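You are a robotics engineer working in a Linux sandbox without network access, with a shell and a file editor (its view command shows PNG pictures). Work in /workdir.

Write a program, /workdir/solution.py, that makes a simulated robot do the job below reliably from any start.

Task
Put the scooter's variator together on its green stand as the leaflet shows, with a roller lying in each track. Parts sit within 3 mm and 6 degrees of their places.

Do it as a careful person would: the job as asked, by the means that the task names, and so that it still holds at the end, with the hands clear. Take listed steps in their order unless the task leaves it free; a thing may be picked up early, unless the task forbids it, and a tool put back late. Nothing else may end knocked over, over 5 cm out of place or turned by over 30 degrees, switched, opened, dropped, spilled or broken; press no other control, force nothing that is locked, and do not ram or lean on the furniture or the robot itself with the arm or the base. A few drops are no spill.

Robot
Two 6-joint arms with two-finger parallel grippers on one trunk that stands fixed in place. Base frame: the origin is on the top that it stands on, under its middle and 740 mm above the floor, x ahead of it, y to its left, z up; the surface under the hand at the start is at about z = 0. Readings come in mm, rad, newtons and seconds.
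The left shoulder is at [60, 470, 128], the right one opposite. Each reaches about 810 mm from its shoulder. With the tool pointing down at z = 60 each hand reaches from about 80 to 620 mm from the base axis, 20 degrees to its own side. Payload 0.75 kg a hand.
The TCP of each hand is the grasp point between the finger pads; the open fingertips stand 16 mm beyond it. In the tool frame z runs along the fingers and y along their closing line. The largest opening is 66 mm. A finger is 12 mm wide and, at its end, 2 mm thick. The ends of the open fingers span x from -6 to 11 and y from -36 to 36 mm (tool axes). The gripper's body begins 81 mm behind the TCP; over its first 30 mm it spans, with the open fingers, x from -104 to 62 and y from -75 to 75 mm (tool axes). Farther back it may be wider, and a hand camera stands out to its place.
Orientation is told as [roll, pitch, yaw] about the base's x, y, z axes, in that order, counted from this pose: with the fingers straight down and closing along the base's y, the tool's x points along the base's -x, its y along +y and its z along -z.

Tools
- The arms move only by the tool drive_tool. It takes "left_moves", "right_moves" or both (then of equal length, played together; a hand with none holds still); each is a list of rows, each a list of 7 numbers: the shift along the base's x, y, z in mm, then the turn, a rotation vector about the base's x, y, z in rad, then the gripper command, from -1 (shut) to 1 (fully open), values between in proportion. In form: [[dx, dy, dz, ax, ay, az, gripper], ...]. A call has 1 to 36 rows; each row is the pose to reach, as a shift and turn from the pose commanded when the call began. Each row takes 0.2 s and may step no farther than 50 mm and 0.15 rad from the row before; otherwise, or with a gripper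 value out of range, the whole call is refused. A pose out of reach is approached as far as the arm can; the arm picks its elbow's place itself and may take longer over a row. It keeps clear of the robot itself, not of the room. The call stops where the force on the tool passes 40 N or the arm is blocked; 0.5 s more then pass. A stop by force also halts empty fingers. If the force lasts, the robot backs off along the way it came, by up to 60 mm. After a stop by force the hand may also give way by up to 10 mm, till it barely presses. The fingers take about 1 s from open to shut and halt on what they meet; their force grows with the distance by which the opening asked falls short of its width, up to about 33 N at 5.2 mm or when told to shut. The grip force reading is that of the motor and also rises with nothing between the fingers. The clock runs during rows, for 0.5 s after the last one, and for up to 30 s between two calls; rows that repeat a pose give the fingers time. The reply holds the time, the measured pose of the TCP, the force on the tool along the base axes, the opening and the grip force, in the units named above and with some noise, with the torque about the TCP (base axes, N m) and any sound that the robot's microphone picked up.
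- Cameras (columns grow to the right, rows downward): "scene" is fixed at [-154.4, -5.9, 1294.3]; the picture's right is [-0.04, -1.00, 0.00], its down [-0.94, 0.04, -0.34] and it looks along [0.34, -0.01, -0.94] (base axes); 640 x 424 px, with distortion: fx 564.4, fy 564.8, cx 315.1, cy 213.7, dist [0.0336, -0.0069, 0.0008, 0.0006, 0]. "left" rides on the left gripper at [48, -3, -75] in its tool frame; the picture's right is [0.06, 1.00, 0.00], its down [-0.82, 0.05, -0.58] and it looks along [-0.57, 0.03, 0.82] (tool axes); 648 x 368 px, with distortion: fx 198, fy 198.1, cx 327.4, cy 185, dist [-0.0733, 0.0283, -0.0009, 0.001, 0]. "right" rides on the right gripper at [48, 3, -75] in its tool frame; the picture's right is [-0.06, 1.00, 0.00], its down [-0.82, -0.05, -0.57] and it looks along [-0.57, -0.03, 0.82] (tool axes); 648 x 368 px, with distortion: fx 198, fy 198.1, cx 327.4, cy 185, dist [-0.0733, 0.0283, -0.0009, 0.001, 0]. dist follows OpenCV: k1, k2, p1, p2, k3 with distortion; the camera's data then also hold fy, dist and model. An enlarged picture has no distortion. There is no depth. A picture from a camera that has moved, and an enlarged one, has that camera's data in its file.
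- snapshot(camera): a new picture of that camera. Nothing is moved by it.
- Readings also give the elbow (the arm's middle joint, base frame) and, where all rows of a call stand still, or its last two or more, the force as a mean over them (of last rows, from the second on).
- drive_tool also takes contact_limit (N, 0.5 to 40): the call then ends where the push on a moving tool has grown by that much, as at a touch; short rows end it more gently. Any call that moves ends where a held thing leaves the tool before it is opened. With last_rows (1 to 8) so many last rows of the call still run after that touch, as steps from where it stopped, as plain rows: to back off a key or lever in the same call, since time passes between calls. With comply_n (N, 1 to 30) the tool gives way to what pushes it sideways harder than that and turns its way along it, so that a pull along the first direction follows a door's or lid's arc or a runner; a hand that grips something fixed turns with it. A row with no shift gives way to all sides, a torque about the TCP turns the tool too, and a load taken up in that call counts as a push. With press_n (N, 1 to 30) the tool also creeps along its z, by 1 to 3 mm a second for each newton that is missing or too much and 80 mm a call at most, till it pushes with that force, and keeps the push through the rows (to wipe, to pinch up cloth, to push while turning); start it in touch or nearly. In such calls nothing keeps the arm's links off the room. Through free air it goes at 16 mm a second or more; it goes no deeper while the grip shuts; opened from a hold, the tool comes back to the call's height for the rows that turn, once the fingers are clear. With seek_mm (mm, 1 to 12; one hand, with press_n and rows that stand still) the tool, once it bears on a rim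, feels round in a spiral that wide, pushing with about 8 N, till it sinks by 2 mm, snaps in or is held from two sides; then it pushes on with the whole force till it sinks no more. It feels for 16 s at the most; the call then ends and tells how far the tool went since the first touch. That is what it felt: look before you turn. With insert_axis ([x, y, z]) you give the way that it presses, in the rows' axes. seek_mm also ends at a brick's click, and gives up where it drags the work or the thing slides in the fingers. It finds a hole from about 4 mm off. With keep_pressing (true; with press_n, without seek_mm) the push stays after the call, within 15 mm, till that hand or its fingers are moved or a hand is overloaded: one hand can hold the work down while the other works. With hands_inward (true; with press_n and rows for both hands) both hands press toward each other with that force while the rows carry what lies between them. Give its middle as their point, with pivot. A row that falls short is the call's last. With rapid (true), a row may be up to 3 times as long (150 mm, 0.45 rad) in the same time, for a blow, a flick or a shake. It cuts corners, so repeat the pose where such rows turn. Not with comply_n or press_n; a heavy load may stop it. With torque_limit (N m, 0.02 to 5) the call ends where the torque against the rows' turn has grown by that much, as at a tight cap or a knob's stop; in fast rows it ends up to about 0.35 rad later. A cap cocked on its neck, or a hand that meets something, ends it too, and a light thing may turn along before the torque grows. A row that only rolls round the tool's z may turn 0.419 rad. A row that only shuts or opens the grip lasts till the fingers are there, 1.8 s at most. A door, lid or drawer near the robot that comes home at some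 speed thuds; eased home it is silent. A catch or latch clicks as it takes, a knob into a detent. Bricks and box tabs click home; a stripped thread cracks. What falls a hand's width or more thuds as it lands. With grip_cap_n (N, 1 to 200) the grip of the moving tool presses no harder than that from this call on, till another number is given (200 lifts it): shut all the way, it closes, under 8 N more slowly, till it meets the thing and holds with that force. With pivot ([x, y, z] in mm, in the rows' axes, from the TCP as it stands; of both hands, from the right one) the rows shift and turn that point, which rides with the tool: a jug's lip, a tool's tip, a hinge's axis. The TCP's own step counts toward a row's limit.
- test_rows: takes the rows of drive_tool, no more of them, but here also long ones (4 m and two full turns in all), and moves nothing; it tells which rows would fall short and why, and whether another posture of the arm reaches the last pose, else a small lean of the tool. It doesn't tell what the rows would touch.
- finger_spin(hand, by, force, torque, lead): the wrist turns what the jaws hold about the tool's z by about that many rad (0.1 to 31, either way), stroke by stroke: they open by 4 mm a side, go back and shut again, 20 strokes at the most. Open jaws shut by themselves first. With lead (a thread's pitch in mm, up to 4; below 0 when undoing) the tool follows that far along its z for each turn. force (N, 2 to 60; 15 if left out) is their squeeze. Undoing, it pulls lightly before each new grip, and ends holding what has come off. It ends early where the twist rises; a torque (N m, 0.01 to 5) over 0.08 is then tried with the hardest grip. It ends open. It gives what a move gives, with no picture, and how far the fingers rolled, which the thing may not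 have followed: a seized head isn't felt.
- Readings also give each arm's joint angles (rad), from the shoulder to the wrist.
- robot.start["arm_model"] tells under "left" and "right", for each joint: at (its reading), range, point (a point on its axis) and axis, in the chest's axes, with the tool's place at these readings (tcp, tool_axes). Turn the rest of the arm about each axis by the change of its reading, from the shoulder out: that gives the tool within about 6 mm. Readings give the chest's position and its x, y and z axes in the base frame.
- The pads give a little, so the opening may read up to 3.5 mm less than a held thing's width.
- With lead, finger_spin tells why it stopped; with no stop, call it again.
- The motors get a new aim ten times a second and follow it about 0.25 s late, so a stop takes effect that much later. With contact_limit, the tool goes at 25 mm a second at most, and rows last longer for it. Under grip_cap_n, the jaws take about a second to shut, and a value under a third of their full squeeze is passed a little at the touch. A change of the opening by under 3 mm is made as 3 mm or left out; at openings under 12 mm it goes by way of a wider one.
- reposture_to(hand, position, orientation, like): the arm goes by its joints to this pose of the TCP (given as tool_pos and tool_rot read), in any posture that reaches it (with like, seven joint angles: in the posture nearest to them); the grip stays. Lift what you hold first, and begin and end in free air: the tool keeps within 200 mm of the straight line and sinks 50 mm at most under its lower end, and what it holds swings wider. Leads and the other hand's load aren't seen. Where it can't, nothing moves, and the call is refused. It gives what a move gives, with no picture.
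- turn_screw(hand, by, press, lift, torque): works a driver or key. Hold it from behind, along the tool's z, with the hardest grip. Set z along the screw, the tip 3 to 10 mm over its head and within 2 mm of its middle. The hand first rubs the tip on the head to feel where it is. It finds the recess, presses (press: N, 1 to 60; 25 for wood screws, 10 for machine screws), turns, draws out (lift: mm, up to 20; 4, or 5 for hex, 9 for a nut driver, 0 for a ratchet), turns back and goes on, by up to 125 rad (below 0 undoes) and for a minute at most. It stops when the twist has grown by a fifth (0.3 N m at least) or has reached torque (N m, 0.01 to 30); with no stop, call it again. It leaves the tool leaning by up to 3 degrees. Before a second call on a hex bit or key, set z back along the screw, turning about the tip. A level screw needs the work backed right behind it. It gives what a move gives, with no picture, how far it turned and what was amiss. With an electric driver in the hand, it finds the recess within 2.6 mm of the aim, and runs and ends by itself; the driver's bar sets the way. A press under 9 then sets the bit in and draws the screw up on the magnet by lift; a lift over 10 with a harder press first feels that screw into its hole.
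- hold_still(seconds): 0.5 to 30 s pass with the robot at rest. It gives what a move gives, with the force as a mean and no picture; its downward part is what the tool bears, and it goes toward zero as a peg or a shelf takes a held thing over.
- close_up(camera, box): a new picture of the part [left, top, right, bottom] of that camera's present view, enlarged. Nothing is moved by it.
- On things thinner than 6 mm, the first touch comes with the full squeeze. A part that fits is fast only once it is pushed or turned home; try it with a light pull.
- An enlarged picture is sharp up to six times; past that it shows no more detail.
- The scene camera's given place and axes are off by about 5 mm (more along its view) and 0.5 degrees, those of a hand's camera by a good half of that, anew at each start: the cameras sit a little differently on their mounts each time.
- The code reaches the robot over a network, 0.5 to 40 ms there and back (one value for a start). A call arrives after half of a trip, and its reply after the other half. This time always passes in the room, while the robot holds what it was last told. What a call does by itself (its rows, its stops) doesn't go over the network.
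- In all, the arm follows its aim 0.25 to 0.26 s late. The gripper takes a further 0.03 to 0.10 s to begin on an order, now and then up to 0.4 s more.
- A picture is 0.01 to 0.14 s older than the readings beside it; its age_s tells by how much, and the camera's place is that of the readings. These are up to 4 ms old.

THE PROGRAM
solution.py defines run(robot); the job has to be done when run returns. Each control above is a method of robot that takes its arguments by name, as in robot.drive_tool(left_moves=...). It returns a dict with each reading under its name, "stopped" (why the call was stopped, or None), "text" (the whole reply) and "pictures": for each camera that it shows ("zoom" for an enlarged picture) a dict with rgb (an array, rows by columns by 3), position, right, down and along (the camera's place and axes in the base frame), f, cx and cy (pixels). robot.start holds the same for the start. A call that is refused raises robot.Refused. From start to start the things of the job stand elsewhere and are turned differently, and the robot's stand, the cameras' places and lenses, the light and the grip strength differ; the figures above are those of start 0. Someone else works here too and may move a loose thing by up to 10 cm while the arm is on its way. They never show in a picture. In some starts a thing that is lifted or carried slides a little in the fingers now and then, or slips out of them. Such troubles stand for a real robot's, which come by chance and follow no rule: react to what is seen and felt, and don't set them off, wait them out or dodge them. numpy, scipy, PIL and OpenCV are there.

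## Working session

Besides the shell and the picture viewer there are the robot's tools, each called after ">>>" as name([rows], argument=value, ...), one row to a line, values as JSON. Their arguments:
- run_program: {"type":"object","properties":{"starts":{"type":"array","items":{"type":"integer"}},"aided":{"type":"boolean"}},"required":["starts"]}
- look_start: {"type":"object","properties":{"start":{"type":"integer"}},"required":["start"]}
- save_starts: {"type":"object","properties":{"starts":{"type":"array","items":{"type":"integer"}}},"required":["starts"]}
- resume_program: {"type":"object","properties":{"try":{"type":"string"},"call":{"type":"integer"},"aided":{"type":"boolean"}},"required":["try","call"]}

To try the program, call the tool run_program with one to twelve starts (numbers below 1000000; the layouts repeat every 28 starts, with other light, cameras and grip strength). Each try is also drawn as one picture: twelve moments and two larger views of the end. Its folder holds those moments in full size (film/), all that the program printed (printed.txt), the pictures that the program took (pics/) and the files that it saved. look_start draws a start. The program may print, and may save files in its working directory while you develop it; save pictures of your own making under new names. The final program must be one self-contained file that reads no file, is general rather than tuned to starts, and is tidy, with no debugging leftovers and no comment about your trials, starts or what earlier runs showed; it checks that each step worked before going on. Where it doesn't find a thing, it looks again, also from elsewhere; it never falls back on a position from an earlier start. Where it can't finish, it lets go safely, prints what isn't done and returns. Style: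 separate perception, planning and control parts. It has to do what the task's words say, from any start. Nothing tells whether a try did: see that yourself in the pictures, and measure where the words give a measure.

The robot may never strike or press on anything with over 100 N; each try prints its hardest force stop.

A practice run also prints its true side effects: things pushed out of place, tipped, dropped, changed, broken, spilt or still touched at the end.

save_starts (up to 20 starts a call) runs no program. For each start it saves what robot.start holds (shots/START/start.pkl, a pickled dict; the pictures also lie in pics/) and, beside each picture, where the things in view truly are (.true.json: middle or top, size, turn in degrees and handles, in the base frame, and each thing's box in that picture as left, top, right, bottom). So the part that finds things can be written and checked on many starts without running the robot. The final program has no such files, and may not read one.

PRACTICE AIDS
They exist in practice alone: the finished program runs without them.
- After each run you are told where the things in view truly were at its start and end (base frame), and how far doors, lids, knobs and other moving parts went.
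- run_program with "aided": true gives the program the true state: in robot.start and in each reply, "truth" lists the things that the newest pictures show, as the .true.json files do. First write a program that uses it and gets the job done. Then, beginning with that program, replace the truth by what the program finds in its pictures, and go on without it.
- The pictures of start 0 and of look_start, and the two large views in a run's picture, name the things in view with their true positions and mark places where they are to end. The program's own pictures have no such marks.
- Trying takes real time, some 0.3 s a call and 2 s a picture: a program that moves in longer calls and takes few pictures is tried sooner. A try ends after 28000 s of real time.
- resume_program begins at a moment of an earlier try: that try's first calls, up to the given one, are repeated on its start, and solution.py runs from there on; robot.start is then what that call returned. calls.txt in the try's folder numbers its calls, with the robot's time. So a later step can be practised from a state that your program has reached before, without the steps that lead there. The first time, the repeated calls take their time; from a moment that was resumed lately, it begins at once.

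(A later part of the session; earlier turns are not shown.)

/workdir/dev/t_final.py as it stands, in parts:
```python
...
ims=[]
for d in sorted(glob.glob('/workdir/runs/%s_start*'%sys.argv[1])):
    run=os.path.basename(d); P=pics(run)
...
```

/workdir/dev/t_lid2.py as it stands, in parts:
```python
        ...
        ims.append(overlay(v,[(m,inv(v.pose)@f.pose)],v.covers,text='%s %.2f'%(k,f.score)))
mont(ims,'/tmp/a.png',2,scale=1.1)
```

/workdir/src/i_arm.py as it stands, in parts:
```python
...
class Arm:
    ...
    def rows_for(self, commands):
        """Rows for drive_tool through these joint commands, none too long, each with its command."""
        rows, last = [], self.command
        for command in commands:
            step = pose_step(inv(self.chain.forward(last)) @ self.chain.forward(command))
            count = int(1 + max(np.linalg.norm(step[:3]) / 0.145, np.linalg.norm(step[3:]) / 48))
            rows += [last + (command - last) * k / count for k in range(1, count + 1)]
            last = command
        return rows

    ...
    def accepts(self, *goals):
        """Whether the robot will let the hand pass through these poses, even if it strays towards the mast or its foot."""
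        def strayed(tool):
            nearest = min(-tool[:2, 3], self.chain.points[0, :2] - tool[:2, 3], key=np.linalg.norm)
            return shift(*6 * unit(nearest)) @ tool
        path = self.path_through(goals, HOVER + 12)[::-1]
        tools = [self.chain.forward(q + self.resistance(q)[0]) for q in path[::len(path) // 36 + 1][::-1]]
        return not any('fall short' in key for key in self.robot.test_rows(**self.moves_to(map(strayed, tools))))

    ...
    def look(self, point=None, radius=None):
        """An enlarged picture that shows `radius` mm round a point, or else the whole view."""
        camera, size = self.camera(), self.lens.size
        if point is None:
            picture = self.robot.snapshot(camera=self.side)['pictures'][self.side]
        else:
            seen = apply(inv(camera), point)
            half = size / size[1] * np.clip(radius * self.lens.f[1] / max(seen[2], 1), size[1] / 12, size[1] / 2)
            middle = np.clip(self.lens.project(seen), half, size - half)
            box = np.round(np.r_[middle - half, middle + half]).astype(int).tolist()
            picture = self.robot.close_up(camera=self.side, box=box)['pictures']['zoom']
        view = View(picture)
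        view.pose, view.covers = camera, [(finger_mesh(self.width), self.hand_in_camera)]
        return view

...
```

```bash
cd /workdir && sed -n 560,1130p solution.py
```

```text
    covers = view.covers_with(others)
    start = expected = inv(view.pose) @ place
    if search:
        radius = search * view.f[0] / max(apply(expected, centre)[2], 20)
        start, _ = search_shift(view, mesh, expected, radius, covers, centre=centre)
        start = pose(expected[:3, :3], apply(start, centre) - expected[:3, :3] @ centre)
    fit = fit_shape(view, mesh, start, spread, covers, expected=expected, **options)
    return fit._replace(pose=view.pose @ fit.pose)


def find_fingers(view, expected, width):
    """The hand's pose in the camera's frame, from the outline of the open fingers."""
    mesh = finger_mesh(width)
    fits = []
    for depth in np.arange(-9, 10, 3):
        start = shift(z=depth) @ expected
        samples = edge_samples(view, mesh, start, count=100, outline_only=True)
        start, _ = search_shift(view, mesh, start, 0.1 * view.f[0], samples=samples)
        fits.append(fit_shape(view, mesh, pose(expected[:3, :3], start[:3, 3]), spread_of(0.3, 5), expected=expected,
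                              reaches=(16, 12, 8, 6, 4, 4, 3, 3, 3), outline_only=True))
    return max(fits, key=lambda fit: fit.score)


def find_stand(view, base):
    """The middle of the greenest patch of the stand's size on the work top."""
    cell = 4.
    xs, ys = np.meshgrid(np.arange(120, 480, cell), np.arange(-400, 400, cell), indexing='ij')
    grid = apply(base, np.stack([xs, ys, np.full_like(xs, 19)], -1))
    pixels = view.pixels_of(grid)
    red, green, blue = np.moveaxis(np.log(view.sample(pixels)), -1, 0)
    greenness = np.clip(green - (red + blue) / 2, 0, 0.25) * view.inside(pixels)
    radius = np.hypot(*np.mgrid[-20:21, -20:21]) * cell
    ring = (((radius > 50) & (radius < 75)) - 1.5 * (radius < 35)).astype(np.float32)
    response = cv2.filter2D(greenness.astype(np.float32), -1, ring, borderType=cv2.BORDER_CONSTANT)
    return grid[np.unravel_index(response.argmax(), response.shape)] * [1, 1, 0]


def find_pulley(view, place, turns=(0,), mesh=PULLEY):
    """The pulley's pose, looked for round a rough place, nearer and farther too, and at each of these turns."""
    centre, expected, starts = 50 * Z, inv(view.pose) @ place, []
    middle = apply(expected, centre)
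    for depth in (0, -18, 18, -36):
        found = [search_shift(view, mesh, shift(*depth * unit(middle)) @ expected @ pose(rot_z(turn)),
                              45 * view.f[0] / middle[2], view.covers, 5, centre) for turn in turns]
        starts += [start for start, _ in sorted(found, key=lambda pair: -pair[1])[:5]]
    for _ in range(3):
        fits = [fit_shape(view, mesh, start, spread_of(6, 20), view.covers, WIDE) for start in starts]
        best = max(fits, key=lambda fit: fit.score * (fit.count > 120))
        starts = [best.pose]
    return best._replace(pose=view.pose @ best.pose)


def track_pulley(view, place, others, meshes):
    """The pulley's fit, as one of these shapes, where it last stood or, if that fit is poor, round about there."""
    fits, searches = [], ((spread_of(1, 2), 0, NARROW), (spread_of([1, 1, 5], 8), 15, WIDE))
    for (spread, search, reaches), mesh in product(searches, meshes):
        if all(fit.score < 0.65 for fit in fits):
            fits.append(match(view, mesh, place, spread, search, others, PULLEY_MIDDLE, reaches=reaches))
    return max(fits, key=lambda fit: fit.score * is_pulley(fit))


def is_pulley(fit):
    return fit.score > 0.45 and fit.count > 120


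def find_leaflet(view):
    """The pose of the middle of the leaflet's foot, from the step in brightness along its rim; None if unclear."""
    half, up = LEAFLET_WIDTH / 2, unit(np.array([1, 0, LEAFLET_SLOPE]))
    rim = [(Y * y, up, -X) for y in np.linspace(-half + 8, half - 8, 24)]
    rim += [(Y * half * side + up * s, -side * Y, side * Y) for side in (-1, 1) for s in np.linspace(8, 150, 10)]
    probes = np.array([[point + 4 * inward, point + 4 * outward] for point, inward, outward in rim])
    shifts = np.array(list(product(range(150, 240, 3), range(-100, 101, 3), [0])))
    whiteness, best = np.log(view.rgb[..., 2] + np.float32(8)), (3., None)
    for turn in np.radians(np.arange(-8, 8.1, 1.6)):
        pixels = view.pixels_of(probes @ rot_z(turn).T + shifts[:, None, None])
        values = view.sample(pixels, whiteness)
        scores = np.sum(np.clip(values[..., 0] - values[..., 1], -0.6, 0.6) * view.inside(pixels).all(-1), axis=1)
        if scores.max() > best[0]:
            best = scores.max(), pose(rot_z(turn), shifts[scores.argmax()])
    return best[1]


def likeness(kind, colours):
    """How much each colour stands out in the way that this kind of part does."""
    red, green, blue = np.moveaxis(np.log(colours + np.float32(8)), -1, 0)
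    if kind in ('slide', 'plate'):
        return -(red + green) / 2
    return {'roller': red - green, 'collar': green - blue, 'boss': 1.5 * blue - 0.5 * red}[kind]


def find_spots(view, kind, middle, radius, least=0.12):
    """Places round a point where a small patch has the colour of this kind of part, the clearest first."""
    cell, length, blur, height = {'plate': (4, 29, 4, 20), 'boss': (1, 51, 4, 30)}.get(kind, (1, 35, 3, 14))
    steps = np.arange(-radius, radius + 1, cell)
    grid = np.stack(np.meshgrid(middle[0] + steps, middle[1] + steps, [height], indexing='ij'), -1)[:, :, 0]
    pixels = view.pixels_of(grid)
    colours = cv2.GaussianBlur(view.rgb.astype(np.float32), (0, 0), 0.7)
    value = likeness(kind, view.sample(pixels, colours))
    value[~view.inside(pixels)] = np.median(likeness(kind, colours))
    background = np.full_like(value, -np.inf)
    for angle in np.arange(12) * np.pi / 12:
        ends = [np.round(length // 2 * (1 + s * np.array([np.cos(angle), np.sin(angle)]))).astype(int) for s in (-1, 1)]
        line = cv2.line(np.zeros((length, length), np.uint8), *(end.tolist() for end in ends), 1)
        background = np.maximum(background, cv2.morphologyEx(value, cv2.MORPH_OPEN, line))
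    response = cv2.GaussianBlur(value - background, (0, 0), blur)
    peaks = (response >= cv2.dilate(response, np.ones((21, 21), np.uint8))) & (response > least)
    spots = grid[peaks][np.argsort(-response[peaks])]
    return spots[~hidden(apply(inv(view.pose), spots), view.covers)]


def colour_fit(view, kind, place, covers):
    """How well the part's colour fills its shape and ends at its outline, up to 1; 0 if it is not that part's."""
    mesh, seen = MESHES[kind], inv(view.pose) @ place
    distance, steps = np.linalg.norm(seen[:3, 3]), np.linspace(-1, 1, 35) * (mesh.radius + 4)
    grid = np.stack(np.meshgrid(steps, steps, [distance]), -1).reshape(-1, 3) @ swing(Z, seen[:3, 3]).T
    pixels = view.project(grid)
    on = hidden(3 * grid, [(mesh, seen)])
    near, around = (cv2.dilate(on.reshape(35, 35).astype(np.uint8), np.ones((n, n), np.uint8)).ravel() for n in (3, 7))
    framed = view.inside(pixels) & ~hidden(grid, view.covers)
    if framed[on].mean() < 0.8:
        return 0.
    shown = framed & ~hidden(grid * (1 - 5 / distance), covers)
    if shown[on].mean() < (0.7 if kind == 'boss' else 0.25):
        return 0.
    on, off = on & shown, (around > near) & framed
    red, green, blue = np.log(view.sample(pixels, view.rgb) + 8.).T
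    if kind == 'boss':
        steely = np.percentile(blue[on], 93) > np.median(blue[off]) and np.percentile((red - blue)[on], 10) < 0.3
        return steely * (0.55 if on_pulley(place[:3, 3]) else 0.8)
    if kind == 'plate':
        return 0.8 * (np.mean((np.abs(red - blue) > 0.7)[on]) < 0.03)
    orange = np.mean((red - green > 0.9 * (green - blue))[on]) > 0.25
    if kind in ('roller', 'collar') and orange != (kind == 'roller'):
        return 0.
    value, least = red - blue, 0.17
    if kind == 'slide':
        value, least = (-(red + green) / 2, 0.4) if on_pulley(place[:3, 3]) else (0.5 * red + 2.5 * blue - 4 * green, 0.2)
    inner, outer = np.median(value[on]), np.median(value[off])
    level = (inner + outer) / 2
    return float(np.mean(value[on] > level) - np.mean(value[off] > level)) if inner - outer > least else 0.


def reaches_at(scale):
    """How far to look for a part's edges, round by round, in a picture with so many pixels a millimetre."""
    return [max(round(mm * scale), 3) for mm in (2.5, 2, 1.5, 1.2, 0.9, 0.6, 0.4, 0, 0)]


def recognise(view, kind, spot, scene, known=None):
    """The part of this kind that rests near a spot (or still has about its `known` pose), or None."""
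    mesh, others, to_camera, eye = MESHES[kind], scene.bodies(), inv(view.pose), view.pose[:3, 3]
    covers = view.covers_with(others)
    scale = view.f[0] / np.linalg.norm(spot - eye)
    radius = {'roller': 9, 'slide': 9, 'collar': 14}.get(kind, 22) * scale

    def located(place):
        found, quality = search_shift(view, mesh, to_camera @ place, radius, covers, max(round(scale), 3))
        return quality, pose(place[:3, :3], view.at_height((view.pose @ found)[:3, 3], place[2, 3]))

    def refined(place, tilt=1., sink=0.6):
        spread = spread_of([tilt, tilt, 15], [8, 8, sink], place[:3, :3].T)
        return match(view, mesh, place, spread, others=others, reaches=reaches_at(scale))

    def bevel_evidence(fit):
        expected_up = Z if known is None else known[:3, 2]
        return (fit.score - 0.4) * fit.count * (1 + 0.1 * fit.pose[:3, 2] @ (Z + expected_up))
    guesses = []
    for (matrix, lift, span), floor in product(RESTS[kind], scene.floors_near(spot, 25)):
        for yaw in np.radians(np.arange(0, span, {'slide': 20, 'roller': 15}.get(kind, 10))):
            quality, place = located(pose(rot_z(yaw) @ matrix, view.at_height(spot, floor + lift)))
            if floor in scene.floors_near(place[:3, 3], 7):
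                guesses.append((quality, place))
    guesses = sorted(guesses, key=lambda guess: -guess[0])[:20 if kind == 'slide' else 8]
    fits = [refined(place) for _, place in guesses + ([] if known is None else [located(known)])]
    rated = []
    for fit in sorted(fits, key=evidence, reverse=True)[:4]:
        if kind == 'slide':
            fit = max(fit, refined(fit.pose @ UPSIDE_DOWN), key=bevel_evidence)
        depths = (0,) if known is None else (0, -3, 3, -7, 7)
        starts = [shift(*depth * unit(spot - eye)) @ fit.pose for depth in depths if fit.score > 0.3]
        leaning = max((refined(start, 8, 2) for start in starts), key=lambda fit: fit.score, default=fit)
        fit = leaning if leaning.score > fit.score + 0.06 else fit
        colour = colour_fit(view, kind, fit.pose, covers) if fit.score > 0.45 else 0
        colour = max(colour, {'slide': 0.7, 'boss': 0.55}.get(kind, 0) * (known is not None))
        rated.append((evidence(fit) * colour, colour, fit))
    _, colour, fit = max(rated, key=lambda entry: entry[0], default=(0, 0, None))
    return Part(kind, fit.pose) if is_part(colour, fit) else None


def is_part(colour, fit):
    return colour > 0.5 and fit.score + 0.5 * colour > 0.95


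def find_held(view, kind, hand, expected, others, radius):
    """The pose in the hand of a part that the fingers hold up to `radius` mm off what is expected, or None."""
    axes = expected[:3, :3].T
    starts = [turned(expected, rot(Y * turn)) for turn in ((0,) if kind == 'roller' else (0, -0.15, 0.15))]
    fits = [match(view, MESHES[kind], hand @ start, spread_of([1.5, 6, 3], [3, 0.6, 1.5], axes), search, others,
                  reaches=WIDE) for start in starts for search in (0, radius)]
    best = max(fits, key=lambda fit: fit.score * np.sqrt(fit.count))
    return inv(hand) @ best.pose if best.score > 0.4 else None


def lies_in(seat, place, distance, degrees):
    """Whether a part's pose is this near to that of its seat."""
    error = inv(seat.pose) @ place
    turn = np.arccos(min(abs(error[2, 2]), 1))
    if seat.kind in SPINS:
        turn = min(np.linalg.norm(rotvec(rot_z(spin) @ error[:3, :3])) for spin in SPINS[seat.kind])
    return np.linalg.norm(error[:3, 3]) < distance and turn < np.radians(degrees)


def is_seated(view, seat, others):
    """Whether a part is seen to lie in this seat."""
    spread = spread_of(2, [2, 2, 1.5], seat.pose[:3, :3].T)
    fit = max((match(view, MESHES[seat.kind], seat.pose, spread, search, others) for search in (0, 3)),
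              key=lambda fit: fit.score)
    coloured = seat.kind == 'boss' or colour_fit(view, seat.kind, fit.pose, view.covers_with(others)) > 0.3
    return coloured and fit.score > 0.52 and lies_in(seat, fit.pose, 2.5, 5.5)


def stray_spots(view, kind, scene):
    """Where to look for a stray: all round the pulley for a grey part, else where its colour is unaccounted for."""
    if kind in ('boss', 'plate'):
        return apply(scene.pulley, [62 * Z] + [rot_z(angle) @ [28, 0, 62] for angle in TRACK_ANGLES])
    steps = np.arange(-50, 51.)
    grid = np.stack(np.meshgrid(steps, steps, [62]), -1)[:, :, 0]
    points = apply(scene.pulley, grid)
    value = likeness(kind, view.sample(view.pixels_of(points), view.rgb))
    known = hidden(2 * apply(inv(view.pose), points.reshape(-1, 3)), view.covers_with(scene.bodies()[1:]))
    value[known.reshape(value.shape) | (np.hypot(grid[..., 0], grid[..., 1]) > 48)] = np.median(value)
    return [points.reshape(-1, 3)[cv2.GaussianBlur(value, (0, 0), 4).argmax()]]


def refit(view, kind, place, others):
    """Fits a part that need not rest squarely, from about this pose."""
    scale = view.f[0] / np.linalg.norm((place - view.pose)[:3, 3])
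    spread = spread_of(6, [1.5, 1.5, 3], place[:3, :3].T)
    return max((match(view, MESHES[kind], shift(z=height) @ place, spread, search, others, reaches=reaches_at(scale))
                for height in (-3, 0, 3) for search in (0, 3)), key=evidence)


def find_stray(view, kind, spot, scene):
    """The fit of a part of this kind that lies anyhow near a spot, or has stuck over a seat there; or None."""
    mesh, others, eye = MESHES[kind], scene.bodies(), view.pose[:3, 3]
    scale = view.f[0] / np.linalg.norm(spot - eye)
    covers, step = view.covers_with(others), max(round(scale), 3)
    discount(view, covers, step)
    guesses = [search_shift(view, mesh, inv(view.pose) @ pose(axes, spot + height * Z), 15 * scale, view.covers, step)
               for axes, height in zip(Rotation.random(600, random_state=0).as_matrix(), cycle((-3, 4, 11)))]
    starts = [view.pose @ place for place, _ in sorted(guesses, key=lambda guess: -guess[1])[:20]]
    starts += [shift(z=height) @ seat.pose for seat in map(scene.seat, scene.vacant()[:1])
               if seat.kind == kind and np.linalg.norm((seat.pose[:3, 3] - spot)[:2]) < 15 for height in range(2, 25, 4)]
    fits = [match(view, mesh, start, spread_of(15, 6), 0, others, reaches=reaches_at(scale)) for start in starts]
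    fits = [refit(view, kind, fit.pose, others) for fit in sorted(fits, key=evidence, reverse=True)[:5]]
    rated = [(colour_fit(view, kind, fit.pose, covers), fit) for fit in fits]
    colour, fit = max(rated, key=lambda entry: entry[0] * evidence(entry[1]))
    return fit if is_part(colour, fit) and not scene.is_in_line(Part(kind, fit.pose), eye) else None
< truncated lines 258-276 >
...------------------------------------------------
# Kinematics
# ----------------------------------------------------------------------------------------------

SIDES = ('right', 'left')
JOINTS = [0, 1, 3, 4, 5, 6]
DOWN = np.diag([-1., 1., -1.])


def read_pose(reply, side):
    matrix = Rotation.from_euler('xyz', reply[side + '_tool_rot']).as_matrix() @ DOWN
    return pose(matrix, reply[side + '_tool_pos'])


class Chain:
    """One arm's six joints, from the robot's own model of them."""

    def __init__(self, start, side):
        model = start['arm_model'][side]
        chest = shift(*start['chest position'])
        self.side = side
        self.at, self.limits = np.array(model['at'])[JOINTS], np.array(model['range'])[JOINTS]
        self.points, self.axes = apply(chest, model['point'])[JOINTS], unit(np.array(model['axis'])[JOINTS])
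        self.tool = chest @ pose(orthonormal(np.transpose(model['tool_axes'])), model['tcp'])
        self.wrist = inv(self.tool) @ np.r_[self.points[4], 1]
        self.crosses = np.array([np.cross(np.eye(3), axis) for axis in self.axes])

    def frames(self, q):
        """The tool's pose, and a point on each joint's axis with that axis."""
        angles = (q - self.at)[:, None, None]
        turns = np.eye(3) + np.sin(angles) * self.crosses + (1 - np.cos(angles)) * self.crosses @ self.crosses
        matrix, origin, points, axes = np.eye(3), np.zeros(3), np.empty((6, 3)), np.empty((6, 3))
        for j, turn in enumerate(turns):
            points[j], axes[j] = matrix @ self.points[j] + origin, matrix @ self.axes[j]
            matrix = matrix @ turn
            origin = points[j] - matrix @ self.points[j]
        return pose(matrix, origin) @ self.tool, points, axes

    def forward(self, q):
        return self.frames(q)[0]

    def jacobian(self, q, offset=np.eye(4)):
        """The pose `offset` on the tool, and how it turns (first three rows) and shifts with each joint."""
        tool, points, axes = self.frames(q)
        place = tool @ offset
        return place, np.r_[axes.T, np.cross(axes, place[:3, 3] - points).T]

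    def solve(self, goal, q):
        """The joints for a tool pose, in the posture of q; None where there are none."""
        for _ in range(30):
            place, jacobian = self.jacobian(q)
            step = np.linalg.solve(jacobian, np.r_[rotvec(goal @ inv(place)), goal[:3, 3] - place[:3, 3]])
            size = np.abs(step).max()
            q = q + step * min(1, 0.5 / max(size, 1e-9))
            if size < 1e-4:
                return q
        return None

    def upright_posture(self, goal):
        """The joints for a tool pose with the elbow up, the wrist bent and all well within their ranges; else None."""
        wrist = goal @ self.wrist
        offset = wrist[:3] - self.points[1]
        upper, fore = np.linalg.norm(np.diff(self.points[[1, 2, 4]], axis=0), axis=1)
        if not 0.3 < np.linalg.norm(offset) / (upper + fore) < 0.975:
            return None
        azimuth = heading(offset)
        q = self.solve(goal, np.array([azimuth, 0.3, 1.3, 0, 1.5, wrap(azimuth - heading(goal[:, 1]) + np.pi / 2)]))
        if q is None:
            return None
        q = wrap(q)
        return q if q[4] > 0.1 and np.all((q > self.limits[:, 0] + 0.12) & (q < self.limits[:, 1] - 0.12)) else None

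    def joints_of(self, reply):
        """The joint readings, sharpened by the finer reading of the tool's place."""
        q = np.array(reply[self.side + '_joint angles'])[JOINTS]
        read, (place, jacobian) = read_pose(reply, self.side), self.jacobian(q)
        weighted = jacobian.T * np.repeat([1 / 0.0007 ** 2, 1 / 0.12 ** 2], 3)
        error = np.r_[rotvec(read @ inv(place)), read[:3, 3] - place[:3, 3]]
        return q + np.linalg.solve(weighted @ jacobian + np.eye(6) / 0.0006 ** 2, weighted @ error)




class Calibration:
    """How the arms truly stand in the pulley's frame, worked out from sightings of the pulley.

    The unknowns are a correction of the robot's place and, for each arm, the offsets of its joint
    readings and a correction of its camera's mount.
    """

    DEVIATIONS = np.r_[0.002, 0.002, 0.05, 15, 15, 2,
                       [0.02, 0.01, 0.01, 0.05, 0.02, 0.04, 0.005, 0.005, 0.005, 2.5, 2.5, 2.5] * 2]
    NOISE = np.repeat([0.0025, 0.35], 3)
    MIDDLE = np.array([0, 0, 55.])

    def __init__(self, start):
        self.chains = {side: Chain(start, side) for side in SIDES}
        self.told_mounts = {side: inv(chain.forward(chain.joints_of(start))) @ View(start['pictures'][side]).pose
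                            for side, chain in self.chains.items()}
        self.rough_base, self.sightings = np.eye(4), []
        self.adopt(np.zeros(30))

    @staticmethod
    def columns(side):
        return np.arange(12) + 6 + 12 * SIDES.index(side)

    def adopt(self, errors):
        self.errors, self.base = errors, step_pose(errors[:6]) @ self.rough_base
        self.offsets = {side: errors[self.columns(side)[:6]] for side in SIDES}
        self.mounts = {side: self.told_mounts[side] @ step_pose(errors[self.columns(side)[6:]]) for side in SIDES}

    def camera(self, side, q):
        return self.base @ self.chains[side].forward(q + self.offsets[side]) @ self.mounts[side]

    def misfit(self, side, q, camera):
        """How far a sighting lies from the model, and how the unknowns would change that."""
        base = self.base
        tool, points, axes = self.chains[side].frames(q + self.offsets[side])
        expected = base @ tool @ self.mounts[side]
        error = camera @ inv(expected)

        def turns(about, through):
            return np.r_[about.T, np.cross(about, self.MIDDLE - through).T]

        def shifts(along):
            return np.r_[np.zeros((3, 3)), along]
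        jacobian = np.zeros((6, 30))
        jacobian[:, :6] = np.c_[turns(np.eye(3), np.zeros(3)), shifts(np.eye(3))]
        jacobian[:, self.columns(side)] = np.c_[turns(axes @ base[:3, :3].T, apply(base, points)),
                                                turns(expected[:3, :3].T, expected[:3, 3]),
                                                shifts(expected[:3, :3])]
        residual = np.r_[rotvec(error), apply(error, self.MIDDLE) - self.MIDDLE]
        return residual / self.NOISE, jacobian / self.NOISE[:, None]

    def agreeing(self, side):
        """How many of an arm's sightings the model accounts for."""
        return sum(np.linalg.norm(self.misfit(*sighting)[0]) < 8 for sighting in self.sightings if sighting[0] == side)

    def add(self, side, q, camera):
        """Takes in that the camera truly stood at this pose when the joints read q."""
        if not self.sightings:
            moved = camera @ inv(self.camera(side, q))
            self.rough_base = pose(rot_z(heading(moved[:, 0])), moved[:3, 3] * [1, 1, 0])
            self.adopt(self.errors)
        self.sightings.append((side, q, camera))
        for k in range(8):
            normal, pull = np.diag(self.DEVIATIONS ** -2.), -self.errors / self.DEVIATIONS ** 2
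            for sighting in self.sightings:
                residual, jacobian = self.misfit(*sighting)
                weight = 1 / (1 + residual @ residual / 30) if k else 1
                normal, pull = normal + weight * jacobian.T @ jacobian, pull + weight * jacobian.T @ residual
            self.adopt(self.errors + np.linalg.solve(normal, pull))


# ----------------------------------------------------------------------------------------------
# Planning: the room that the hand needs and the room that there is
# ----------------------------------------------------------------------------------------------

ROOMS = np.array([0, 1, 2, 5, 10])


@cache
def hand_points(opening):
    """Points on the hand, in its own frame, and for each the index of the room that it needs."""
    points = [[x, side * (opening / 2 + y), -back]
              for back in (0, 3, 6, 10, 14, 19, 25, 32, 40, 49, 59, 70, 81) for side in (-1, 1)
              for x in np.linspace(-5 - 0.367 * back, 5 + 0.226 * back, 5) for y in (0.1 * back, 1.5 + 0.366 * back)]
    for backs, xs, ys in (((92, 127), (-25, 25), (-75, 75)), ((86, 125), (35, 62), (-24, 24)),
                          ((104, 145), (-107, -45), (-32, 32)), ((150, 220), (-40, 40), (-40, 40))):
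        points += [[x, y, -back] for back in backs for x in np.linspace(*xs, 4) for y in np.linspace(*ys, 9)]
    points = np.array(points)
    return points, 2 + np.digitize(-points[:, 2], [22, 75])


class Terrain:
    """A map of how high things stand, one cell a millimetre, widened by each of the ROOMS."""

    CORNER, SIZE = np.array([-480, -640]), (860, 1440)

    def __init__(self, base, scene, without=None):
        cells = np.moveaxis(np.indices(self.SIZE, np.float32), 0, -1) + self.CORNER.astype(np.float32)

        def distance(point):
            return np.hypot(cells[..., 0] - point[0], cells[..., 1] - point[1])
        height = (BOARD_TOP * on_board(cells)).astype(np.float32)
        for mesh, place in [(RAILS, np.eye(4)), *scene.bodies(without)]:
            height = np.maximum(height, self.tops(mesh, place))
        foot, half = (shift(165), 280) if scene.leaflet is None else (scene.leaflet, LEAFLET_WIDTH / 2 + 3)
        behind, beside = np.moveaxis((cells - foot[:2, 3]) @ foot[:2, :2], -1, 0)
        card = LEAFLET_SLOPE * (behind + 3) * (np.abs(beside) < half)
        to_mast, to_pole = distance(base[:3, 3]), distance(apply(base, -10 * X))
        mast = np.select([to_pole < 22, to_mast < 34, to_mast < 48], [2000, 98, 52])
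        ahead, aside = np.abs(np.moveaxis((cells - base[:2, 3]) @ base[:2, :2] - [60, 0], -1, 0))
        aside = np.abs(aside - 470)
        octagon = np.max([ahead, aside, (ahead + aside) / np.sqrt(2)], axis=0)
        feet = np.select([octagon < 70, octagon < 102], [200, 14])
        self.height = np.max([height, card, mast, feet], axis=0).astype(np.float32)
        self.widened = np.array([cv2.dilate(self.height, cv2.getStructuringElement(cv2.MORPH_ELLIPSE, (2 * r + 1,) * 2))
                                 for r in ROOMS])
        # The robot lets nothing but the fingertips, and those only low down, come close to the mast's foot.
        self.widened[-2:] = np.maximum(self.widened[-2:], [55 * (to_mast < 58), 55 * (to_mast < 70)])

    def tops(self, mesh, place):
        corners = apply(place, mesh.vertices)[mesh.faces[mesh.normals @ place[2, :3] > 0.02]]
        height = np.zeros(self.SIZE, np.float32)
        for face in corners[np.argsort(corners[..., 2].max(1))]:
            cv2.fillConvexPoly(height, np.round(face[:, :2] - self.CORNER).astype(np.int32)[:, ::-1].copy(),
                               float(face[:, 2].max()))
        return height

    def cell(self, points):
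        return tuple(np.clip(np.round(points[..., :2] - self.CORNER).astype(int), 0, np.array(self.SIZE) - 1).T)

    def headroom(self, points, rooms):
        """By how much each of these points clears what is under and beside it."""
        return points[:, 2] - self.widened[(rooms, *self.cell(points))] - 0.7 * ROOMS[rooms]

    def level_floor(self, point, radius):
        """The floor's height if it is flat and bare this far round a point, else None."""
        i, j = self.cell(point)
        patch = self.height[i - radius:i + radius + 1, j - radius:j + radius + 1]
        return float(patch.max()) if patch.size and np.ptp(patch) < 0.1 and patch.max() < BOARD_TOP + 1 else None


# ----------------------------------------------------------------------------------------------
# Planning: grasps, places to set a part down, and ways. Poses are the hand's, in the pulley's frame.
# ----------------------------------------------------------------------------------------------

HOVER = 24.

# A plan takes a part by `grasp` and carries it to `hover`, over a free `spot` or else over the seat.
Grasp = namedtuple('Grasp', 'hand width opening lean cost')
Plan = namedtuple('Plan', 'arm grasp hover spot')


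def hand_axes(yaw, lean):
    """The hand pointing down, leaned so that its tips point along the yaw."""
    return rot_z(yaw) @ rot(-Y * lean) @ DOWN


def raised(place, by):
    return shift(z=by) @ place


def stands(kind, axes):
    """Whether a part lies on one of its ends, not on its side."""
    return kind == 'plate' or abs(axes[2, 2]) > 0.7


def turns_left(kind, axes):
    """How many quarter turns a part lacks of lying as it will in the pulley."""
    if kind == 'roller':
        return int(stands(kind, axes))
    return 2 * int(axes[2, 2] < 0 and kind in SPINS) if stands(kind, axes) else 1


def stance(part):
    """Axes of the part as it lies: z up, and x along its own z unless that stands upright."""
    axes, standing = part.pose[:3, :3], stands(*part)
    along = axes[:, 0 if standing else 2]
    if part.kind == 'slide' or standing:
        k = 2 if standing else np.argmax(np.abs(axes[2, :2]))
        up = axes[:, k] * np.sign(axes[2, k])
    else:
        up = unit(Z - along * along[2])
    return np.c_[along, np.cross(up, along), up]


def grasps(part, for_seat):
    """The ways to take a part: those fit for seating it, or else all that hold it safely."""
    kind, frame, mesh = part.kind, stance(part), MESHES[part.kind]
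    standing = stands(*part)
    yaws = range(0, 360, 15 if standing and kind != 'slide' else 90)
    leans = (0, 10, -10, 20, -20) + (30, -30, 40, -40, 45, -45, 50, -50) * (kind != 'plate')
    depths = {'collar': (1, -1.5), 'plate': (2.3,), 'slide': (1.5, -1.5)}.get(kind, (3.5, 1))
    if for_seat:
        yaws = {'roller': (90, 270), 'slide': (0, 180)}.get(kind, yaws)
        leans = leans if kind == 'roller' else (0,)
        depths = {'boss': (-2.5,), 'roller': (-3,), 'slide': (-1,)}.get(kind, depths[:1])
    middle = apply(part.pose, Z * 6.5 * (kind == 'plate'))
    ends = [middle + 9 * way for way in ([frame[:, 2]] if standing else [frame[:, 0], -frame[:, 0]])]
    for yaw, lean in product(np.radians(yaws), np.radians(leans)):
        axes = frame @ hand_axes(yaw, lean)
        width = 22.9 if kind == 'plate' else np.ptp(mesh.vertices @ (part.pose[:3, :3].T @ axes[:, 1]))
        safe_depths = depths if kind in ('slide', 'collar') or abs(lean) > 0.5 else depths[:1]
        flat_faces = kind == 'slide' or abs(axes[:, 1] @ part.pose[:3, 2]) > 0.7
        play = (0, 3.5, -3.5, 6.5, -6.5) if not for_seat and (flat_faces or not standing) else (0,)
        anchors = ends if kind == 'boss' and not flat_faces else [middle]
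        for anchor, depth, aside, spare in product(anchors, safe_depths, play, (11, 6)):
            cost = (abs(lean) + 0.5 * (spare < 8) + 0.3 * (kind == 'slide' and width > 11.6) + (width > 30)
                    + 0.2 * depths.index(depth) + 0.1 * abs(aside))
            tips = anchor + depth * axes[:, 2] + aside * np.cross(axes[:, 1], frame[:, 2])
            yield Grasp(pose(axes, tips), width, width + spare, lean, cost)


def pinches(part):
```

```bash
cd /workdir && ls runs/047_start312/pics | wc -l && cat runs/047_start312/pics/444_zoom.json | head -c 700; echo; sed -n '335,408p' runs/047_start312/calls.txt | awk '{printf "%s:%s ", $1,$4}' | sed 's/drive_tool/D/g; s/close_up/c/g; s/test_rows/t/g'; echo; ls runs/047_start312/pics/*.png | tail -40 | xargs -n1 basename | tr '\n' ' '
```

```text
304
{"position": [283.9, -195.2, 181.5], "right": [-0.5144, 0.8562, -0.0484], "down": [0.6604, 0.4316, 0.6146], "along": [0.5471, 0.2842, -0.7873], "f": 398.7, "cx": 326.8, "cy": 304.2, "age_s": 0.043}
335:c 336:D 337:c 338:c 339:D 340:D 341:D 342:D 343:c 344:D 345:D 346:c 347:c 348:t 349:D 350:D 351:c 352:c 353:c 354:c 355:c 356:c 357:c 358:c 359:c 360:c 361:c 362:t 363:D 364:c 365:D 366:D 367:D 368:D 369:D 370:D 371:c 372:c 373:D 374:c 375:c 376:D 377:D 378:D 379:D 380:c 381:D 382:D 383:c 384:c 385:t 386:D 387:c 388:t 389:D 390:D 391:D 392:D 393:D 394:D 395:c 396:c 397:D 398:c 399:c 400:D 401:D 402:D 403:c 404:D 405:D 406:c 407:c 408:D 
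345_zoom.png 348_zoom.png 349_zoom.png 353_zoom.png 362_zoom.png 370_zoom.png 376_zoom.png 377_zoom.png 379_zoom.png 380_zoom.png 385_zoom.png 389_zoom.png 390_zoom.png 394_zoom.png 395_zoom.png 396_zoom.png 397_zoom.png 398_zoom.png 399_zoom.png 400_zoom.png 401_zoom.png 402_zoom.png 403_zoom.png 404_zoom.png 407_zoom.png 414_zoom.png 415_zoom.png 417_zoom.png 418_zoom.png 424_zoom.png 427_zoom.png 428_zoom.png 431_zoom.png 439_zoom.png 440_zoom.png 443_zoom.png 444_zoom.png 448_zoom.png 451_zoom.png 452_zoom.png 
```

```bash
cd /workdir && cat > dev/t_final2.py <<'E'
# pre-plate view and last view of each try of a clean run
import sys,glob,os,cv2,numpy as np
ims=[]
for d in sorted(glob.glob('/workdir/runs/%s_start*'%sys.argv[1])):
    ns=sorted(int(os.path.basename(p).split('_')[0]) for p in glob.glob(d+'/pics/*_zoom.png'))
    S=set(ns)
    firsts=[n for n in ns if n-1 not in S and all(n+k in S for k in range(11))]
    n=firsts[-1]
    im=cv2.imread(d+'/pics/%03d_zoom.png'%n); h,w=im.shape[:2]; m=min(h,w); im=im[h//2-m//2:h//2+m//2,w//2-m//2:w//2+m//2]
    im=cv2.resize(im,(330,330),interpolation=cv2.INTER_AREA); cv2.putText(im,d.split('start')[1],(4,20),0,.6,(0,255,255),2); ims.append(im)
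while len(ims)%4: ims.append(np.zeros_like(ims[0]))
cv2.imwrite('/tmp/a.png',np.vstack([np.hstack(ims[i:i+4]) for i in range(0,len(ims),4)]))
E
python dev/t_final2.py 047
```

```text
(no output)
```

View /tmp/a.png

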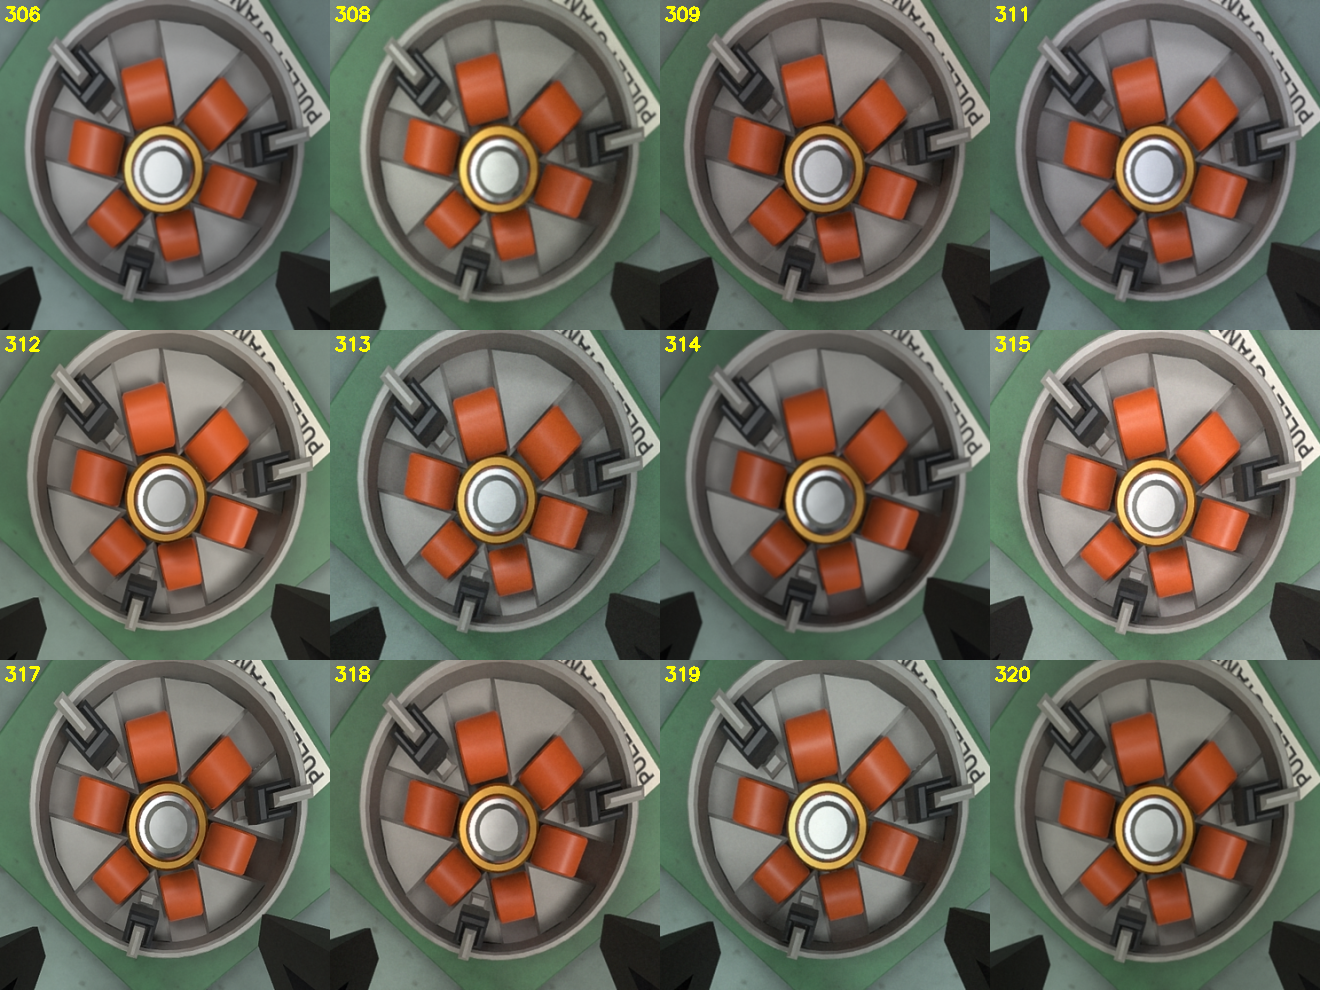

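```bash
cd /workdir && sed -n '1130,1345p' solution.py
```

```text
def pinches(part):
    """The ways to take a part that lies anyhow: by any two opposite sides, towards their upper end."""
    axes, points = part.pose[:3, :3], MESHES[part.kind].vertices @ part.pose[:3, :3].T
    top = axes[:, 2] * np.copysign(1, axes[2, 2])
    upper = {'slide': 3 * Z, 'collar': 2 * top, 'roller': 4 * top, 'boss': 12 * top * top[2]}[part.kind]
    spins = np.radians(range(0, 360, 90 if part.kind == 'slide' else 10))
    lines = [(axes @ rot_z(spin) @ X, upper) for spin in spins] + [(way * top, 5 * Z) for way in (1, -1)]
    for (closing, anchor), lean, depth, spare in product(lines, np.radians(range(-30, 31, 15)), (6, 4, 2), (9, 6, 3.5)):
        width, ahead = np.ptp(points @ closing), rot(closing * lean) @ unit(closing * closing[2] - Z)
        if abs(closing[2]) < 0.65 and width < 30:
            hand = pose(np.c_[np.cross(closing, ahead), closing, ahead], part.pose[:3, 3] + anchor + depth * ahead)
            yield Grasp(hand, width, width + spare, 0, angle_between(ahead, -Z) + 1 / depth + 2 / spare)


def drawn_back(hand, by):
    """The hand raised in the plane of its pads, so that they keep clear of what lies between them."""
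    return shift(*by * unit(Z - hand[:3, 1] * hand[2, 1])) @ hand


def off_mast(arm, hand):
    """The level shift, in the plane of the pads, that a hand needs before it may rise beside the mast's foot."""
    offset, along = (hand - arm.calibration.base)[:3, 3] * [1, 1, 0], unit(np.cross(hand[:3, 1], Z))
    return along * (along @ unit(offset)) * max(82 - np.linalg.norm(offset), 0)


def hover_for(arm, grasp):
    """The hand's pose from which it goes down to a grasp."""
    return shift(*off_mast(arm, grasp.hand)) @ drawn_back(grasp.hand, HOVER)


def seatings(seat, held):
    """The poses of the hand that put a part, held in it at this pose, in its seat."""
    if seat.kind == 'roller':
        both = [hand_axes(heading(seat.pose[:, 0]) + flip, 0) for flip in (0, np.pi)]
        return [pose(axes, seat.pose[:3, 3] - axes @ held[:3, 3]) for axes in both]
    if held[2, 2] > 0:
        held = held @ UPSIDE_DOWN
    spins = SPINS.get(seat.kind, np.radians(range(0, 360, 30)))
    return [seat.pose @ pose(rot_z(spin)) @ inv(held) for spin in spins]


def strain(arm, hand):
    """How awkward a pose is to work at and to lift from; None if it is out of reach or the wrist too straight."""
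    q, lifted = arm.joints_for(hand), arm.joints_for(raised(hand, HOVER + 15))
    if q is None or lifted is None or min(q[4], lifted[4]) < 0.4:
        return None
    return 0.04 * q[5] ** 2 + 0.1 * q[3] ** 2 + max(0.7 - q[4], 0) + max(1 - q[2], 0) + 0.05 * np.abs(q - arm.q).sum()


class Planner:
    """Plans the next move of one part among the others; after `failures` with it, in other ways."""

    def __init__(self, arms, terrain, part, failures=0):
        self.arms, self.terrain, self.part, self.failures = arms, terrain, part, failures
        self.spots, self.astray = {}, on_pulley(part.pose[:3, 3])
        lowest = apply(part.pose, MESHES[part.kind].vertices)[:, 2].min()
        self.sunk = np.clip(min(terrain.height[terrain.cell(part.pose[:3, 3])], BOARD_TOP) - lowest, 0, 9)

    def has_room(self, hand, opening, least=0):
        points, rooms = hand_points(round(opening))
        return self.terrain.headroom(apply(hand, points), np.maximum(rooms, least)).min() > 0

    def reachable_grasps(self, arm, for_seat):
        options = pinches(self.part) if self.astray and self.part.kind != 'plate' else grasps(self.part, for_seat)
        rated = [(strain(arm, grasp.hand), grasp) for grasp in options
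                 if self.has_room(drawn_back(grasp.hand, self.sunk + HOVER * self.astray), grasp.opening + 8 * self.astray)]
        whims = np.random.default_rng(self.failures).uniform(0, 0.5 * self.failures, len(rated))
        return sorted((grasp._replace(cost=grasp.cost + cost + whim + self.crowding(grasp))
                       for (cost, grasp), whim in zip(rated, whims) if cost is not None), key=lambda grasp: grasp.cost)

    def crowding(self, grasp):
        """How tight a grasp is. In the pulley the fingers may have to brush past things."""
        if not self.astray:
            return 0.7 * (not self.has_room(raised(grasp.hand, self.sunk + 2.2), grasp.opening, 3))
        points = apply(grasp.hand, hand_points(round(grasp.opening))[0])
        return sum(weight * np.clip(-self.terrain.headroom(points, room), 0, 3).sum()
                   for room, weight in enumerate((0.15, 0.04, 0.02)))

    def plans(self, seat):
        """Plans that bring the part nearer to its seat, or out of the pulley if it is astray there; the best first."""
        lacking = 0 if self.astray else turns_left(self.part.kind, self.part.pose)
        direct = () if lacking or self.astray else islice(self.seating_plans(seat), 10)
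        if self.failures < 2:
            yield from direct
        options = [(arm, grasp) for arm in self.arms for grasp in self.reachable_grasps(arm, False)]
        for turning, handy in ((True, True), (True, False), (False, True)) if lacking else ((False, True),):
            rated = [(grasp.cost + (grasp.lean - turn) ** 2 * turning + grasp.lean ** 2 * turning
                      + 0.15 * self.arms.index(arm), turn, arm, grasp)
                     for arm, grasp in options for turn in ((-np.pi / 2, np.pi / 2) if turning else (0,))
                     if not turning or self.helps(grasp, turn, lacking)]
            for _, turn, arm, grasp in sorted(rated, key=lambda entry: entry[0]):
                spots = [spot for spot in self.free_spots(arm, handy)
                         if turning or np.linalg.norm(spot - self.part.pose[:3, 3]) > 50]
                end = self.set_down(arm, inv(grasp.hand) @ self.part.pose, grasp.lean - turn, grasp.opening, spots)
                if end:
                    yield Plan(arm, grasp, raised(end[0], 10), end[1])
        yield from direct

    def seating_plans(self, seat):
        arm, clear = self.arms[0], SHAFT_TOP + 12 - apply(seat.pose, MESHES[seat.kind].vertices)[:, 2].min()
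        for grasp in self.reachable_grasps(arm, True):
            rated = [(strain(arm, raised(hand, seat.entry)), hand)
                     for hand in seatings(seat, inv(grasp.hand) @ self.part.pose)]
            rated = [entry for entry in rated if entry[0] is not None]
            if rated:
                yield Plan(arm, grasp, raised(min(rated, key=lambda entry: entry[0])[1], clear), None)

    def helps(self, grasp, turn, lacking):
        """Whether this quarter turn about the closing line sets the part more nearly right, fingers on top."""
        after = pose(hand_axes(0, grasp.lean - turn)) @ inv(grasp.hand) @ self.part.pose
        return (abs(grasp.lean - turn) < 0.9 and turns_left(self.part.kind, after) < lacking
                and (self.part.kind != 'boss' or after[2, 3] < 0))

    def free_spots(self, arm, handy):
        """Bare places that this arm reaches, and the seating arm too if they are to be `handy`."""
        if (arm, handy) not in self.spots:
            shoulders = [a.shoulder() for a in ((arm, self.arms[0]) if handy else (arm,))]
            rated = []
            for x, y in product(range(130, 460, 12), range(-330, 330, 12)):
                spot = apply(arm.calibration.base, [x, y, 0])
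                farthest = max(np.linalg.norm((spot - shoulder)[:2]) for shoulder in shoulders)
                floor = self.terrain.level_floor(spot, RADII[self.part.kind] + 8) if farthest < 560 else None
                if floor is not None:
                    crowded = sum(self.terrain.level_floor(spot, radius) is None for radius in (28, 36, 44))
                    cost = max(farthest - 500, 0) + 15 * crowded + 0.15 * np.linalg.norm(spot) + max(200 - x, 0)
                    rated.append((cost, np.r_[spot[:2], floor]))
            self.spots[arm, handy] = [spot for _, spot in sorted(rated, key=lambda entry: entry[0])][:60]
        return self.spots[arm, handy]

    def trouble_ahead(self, place):
        """How awkward the seating arm will find it to stand the part up, if it is left lying on its side like this."""
        if stands(self.part.kind, place) or self.part.kind == 'roller':
            return 0
        tops = [place[:3, 2]] if self.part.kind == 'slide' else [place[:3, 2], -place[:3, 2]]
        hands = [pose(hand_axes(heading(-way * top), way * 0.75), place[:3, 3]) for top in tops for way in (1, -1)]
        strains = [strain(self.arms[0], hand) for hand in hands if self.has_room(raised(hand, 4), 23)]
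        return min(filter(None, strains), default=9)

    def set_down(self, arm, held, lean, opening, spots, drop=0.):
        """The hand's pose that sets the part down with this lean and the free spot for it, or None."""
        rated = []
        for spot in spots:
            for yaw in heading(spot - arm.shoulder()) + np.radians(range(0, 360, 30)):
                hand = resting(self.part.kind, held, hand_axes(yaw, lean), spot + drop * Z)
                cost = strain(arm, hand) if self.has_room(hand, opening) else None
                if cost is not None:
                    rated.append((cost + self.trouble_ahead(hand @ held), hand, spot))
            if any(cost < 9 for cost, *_ in rated):
                break
        return min(rated, key=lambda entry: entry[0])[1:] if rated else None


def resting(kind, held, axes, spot):
    """The hand's pose, with about these axes, in which the held part rests squarely on a spot."""
    axes = swing(stance(Part(kind, pose(axes) @ held))[:, 2], Z) @ axes
    part = pose(axes) @ held
    lowest = apply(part, MESHES[kind].vertices)[:, 2].min()
    return pose(axes, spot - np.r_[part[:2, 3], lowest])


def route(arm, terrain, start, goal, opening, load=()):
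    """Poses to pass on the way to a goal so that the hand and its load stay clear; None if there are none."""
    if arm.joints_for(goal) is None:
        return None
    points = np.vstack([hand_points(opening)[0]] + [apply(part.pose, MESHES[part.kind].vertices[::3]) for part in load])

    def at_least(place, height):
        return raised(place, max(height - place[2, 3], 0))

    def is_clear(way):
        joints = [arm.q if np.allclose(place, arm.hand()) else arm.joints_for(place) for place in way]
        if any(q is None for q in joints):
            return False
        path = np.array([joints[0]] + [q for a, b in zip(joints, joints[1:]) for q in arm.line(a, b)])
        hands = [arm.hand(a + (b - a) * t) for a, b in zip(path, path[1:]) for t in (0.3, 0.7, 1)]
        return all(terrain.headroom(apply(hand, points), len(ROOMS) - 1).min() > 4 for hand in hands)
    heights = sorted(product((0, 55, 75, 105, 140, 180), repeat=2), key=lambda pair: sum(pair) + abs(pair[0] - pair[1]) / 3)
    for vias in ([], [pose(end[:3, :3], arm.hub()) for end in (start, goal)]):
        tried = set()
        for pair in heights:
            first, last = at_least(start, pair[0]), at_least(goal, pair[1])
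            if (first[2, 3], last[2, 3]) not in tried and is_clear([first, *vias, last]):
                return [first] * int(first[2, 3] > start[2, 3]) + [*vias, last] + [goal] * int(last[2, 3] > goal[2, 3])
            tried.add((first[2, 3], last[2, 3]))
    return None


def vantage(arm, target, distance, yaw, slant, off=10):
    """The hand's pose whose camera sees a target from this far and this slant, `off` degrees beside its tips' way."""
    yaw, slant, off = np.radians([yaw, slant, off])
    axes = hand_axes(yaw, slant - off)
    camera = np.asarray(target) - distance * hand_axes(yaw, slant)[:, 2]
    return pose(axes, camera - axes @ inv(arm.hand_in_camera)[:3, 3])


# ----------------------------------------------------------------------------------------------
# Control: one arm with soft, sticking joints, its fingers and its camera
# ----------------------------------------------------------------------------------------------

FULL_OPENING = 66.
BIAS_LIMITS = np.array([5, 15, 12, 6, 7, 6]) / 1000
SHOULDER, WRIST, TIPS = np.eye(6)[1], np.eye(6)[3:], np.zeros(3)


class Trouble(Exception):
    """A step did not work out."""


class Arm:
    """Moves the hand (origin midway between the fingertips) to true poses in the pulley's frame."""

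    def __init__(self, robot, side, calibration):
        self.robot, self.side, self.calibration = robot, side, calibration
        self.chain = calibration.chains[side]
        self.hand_in_camera = inv(calibration.mounts[side]) @ shift(5, 0, 13)
        self.lens = View(robot.start['pictures'][side])
```

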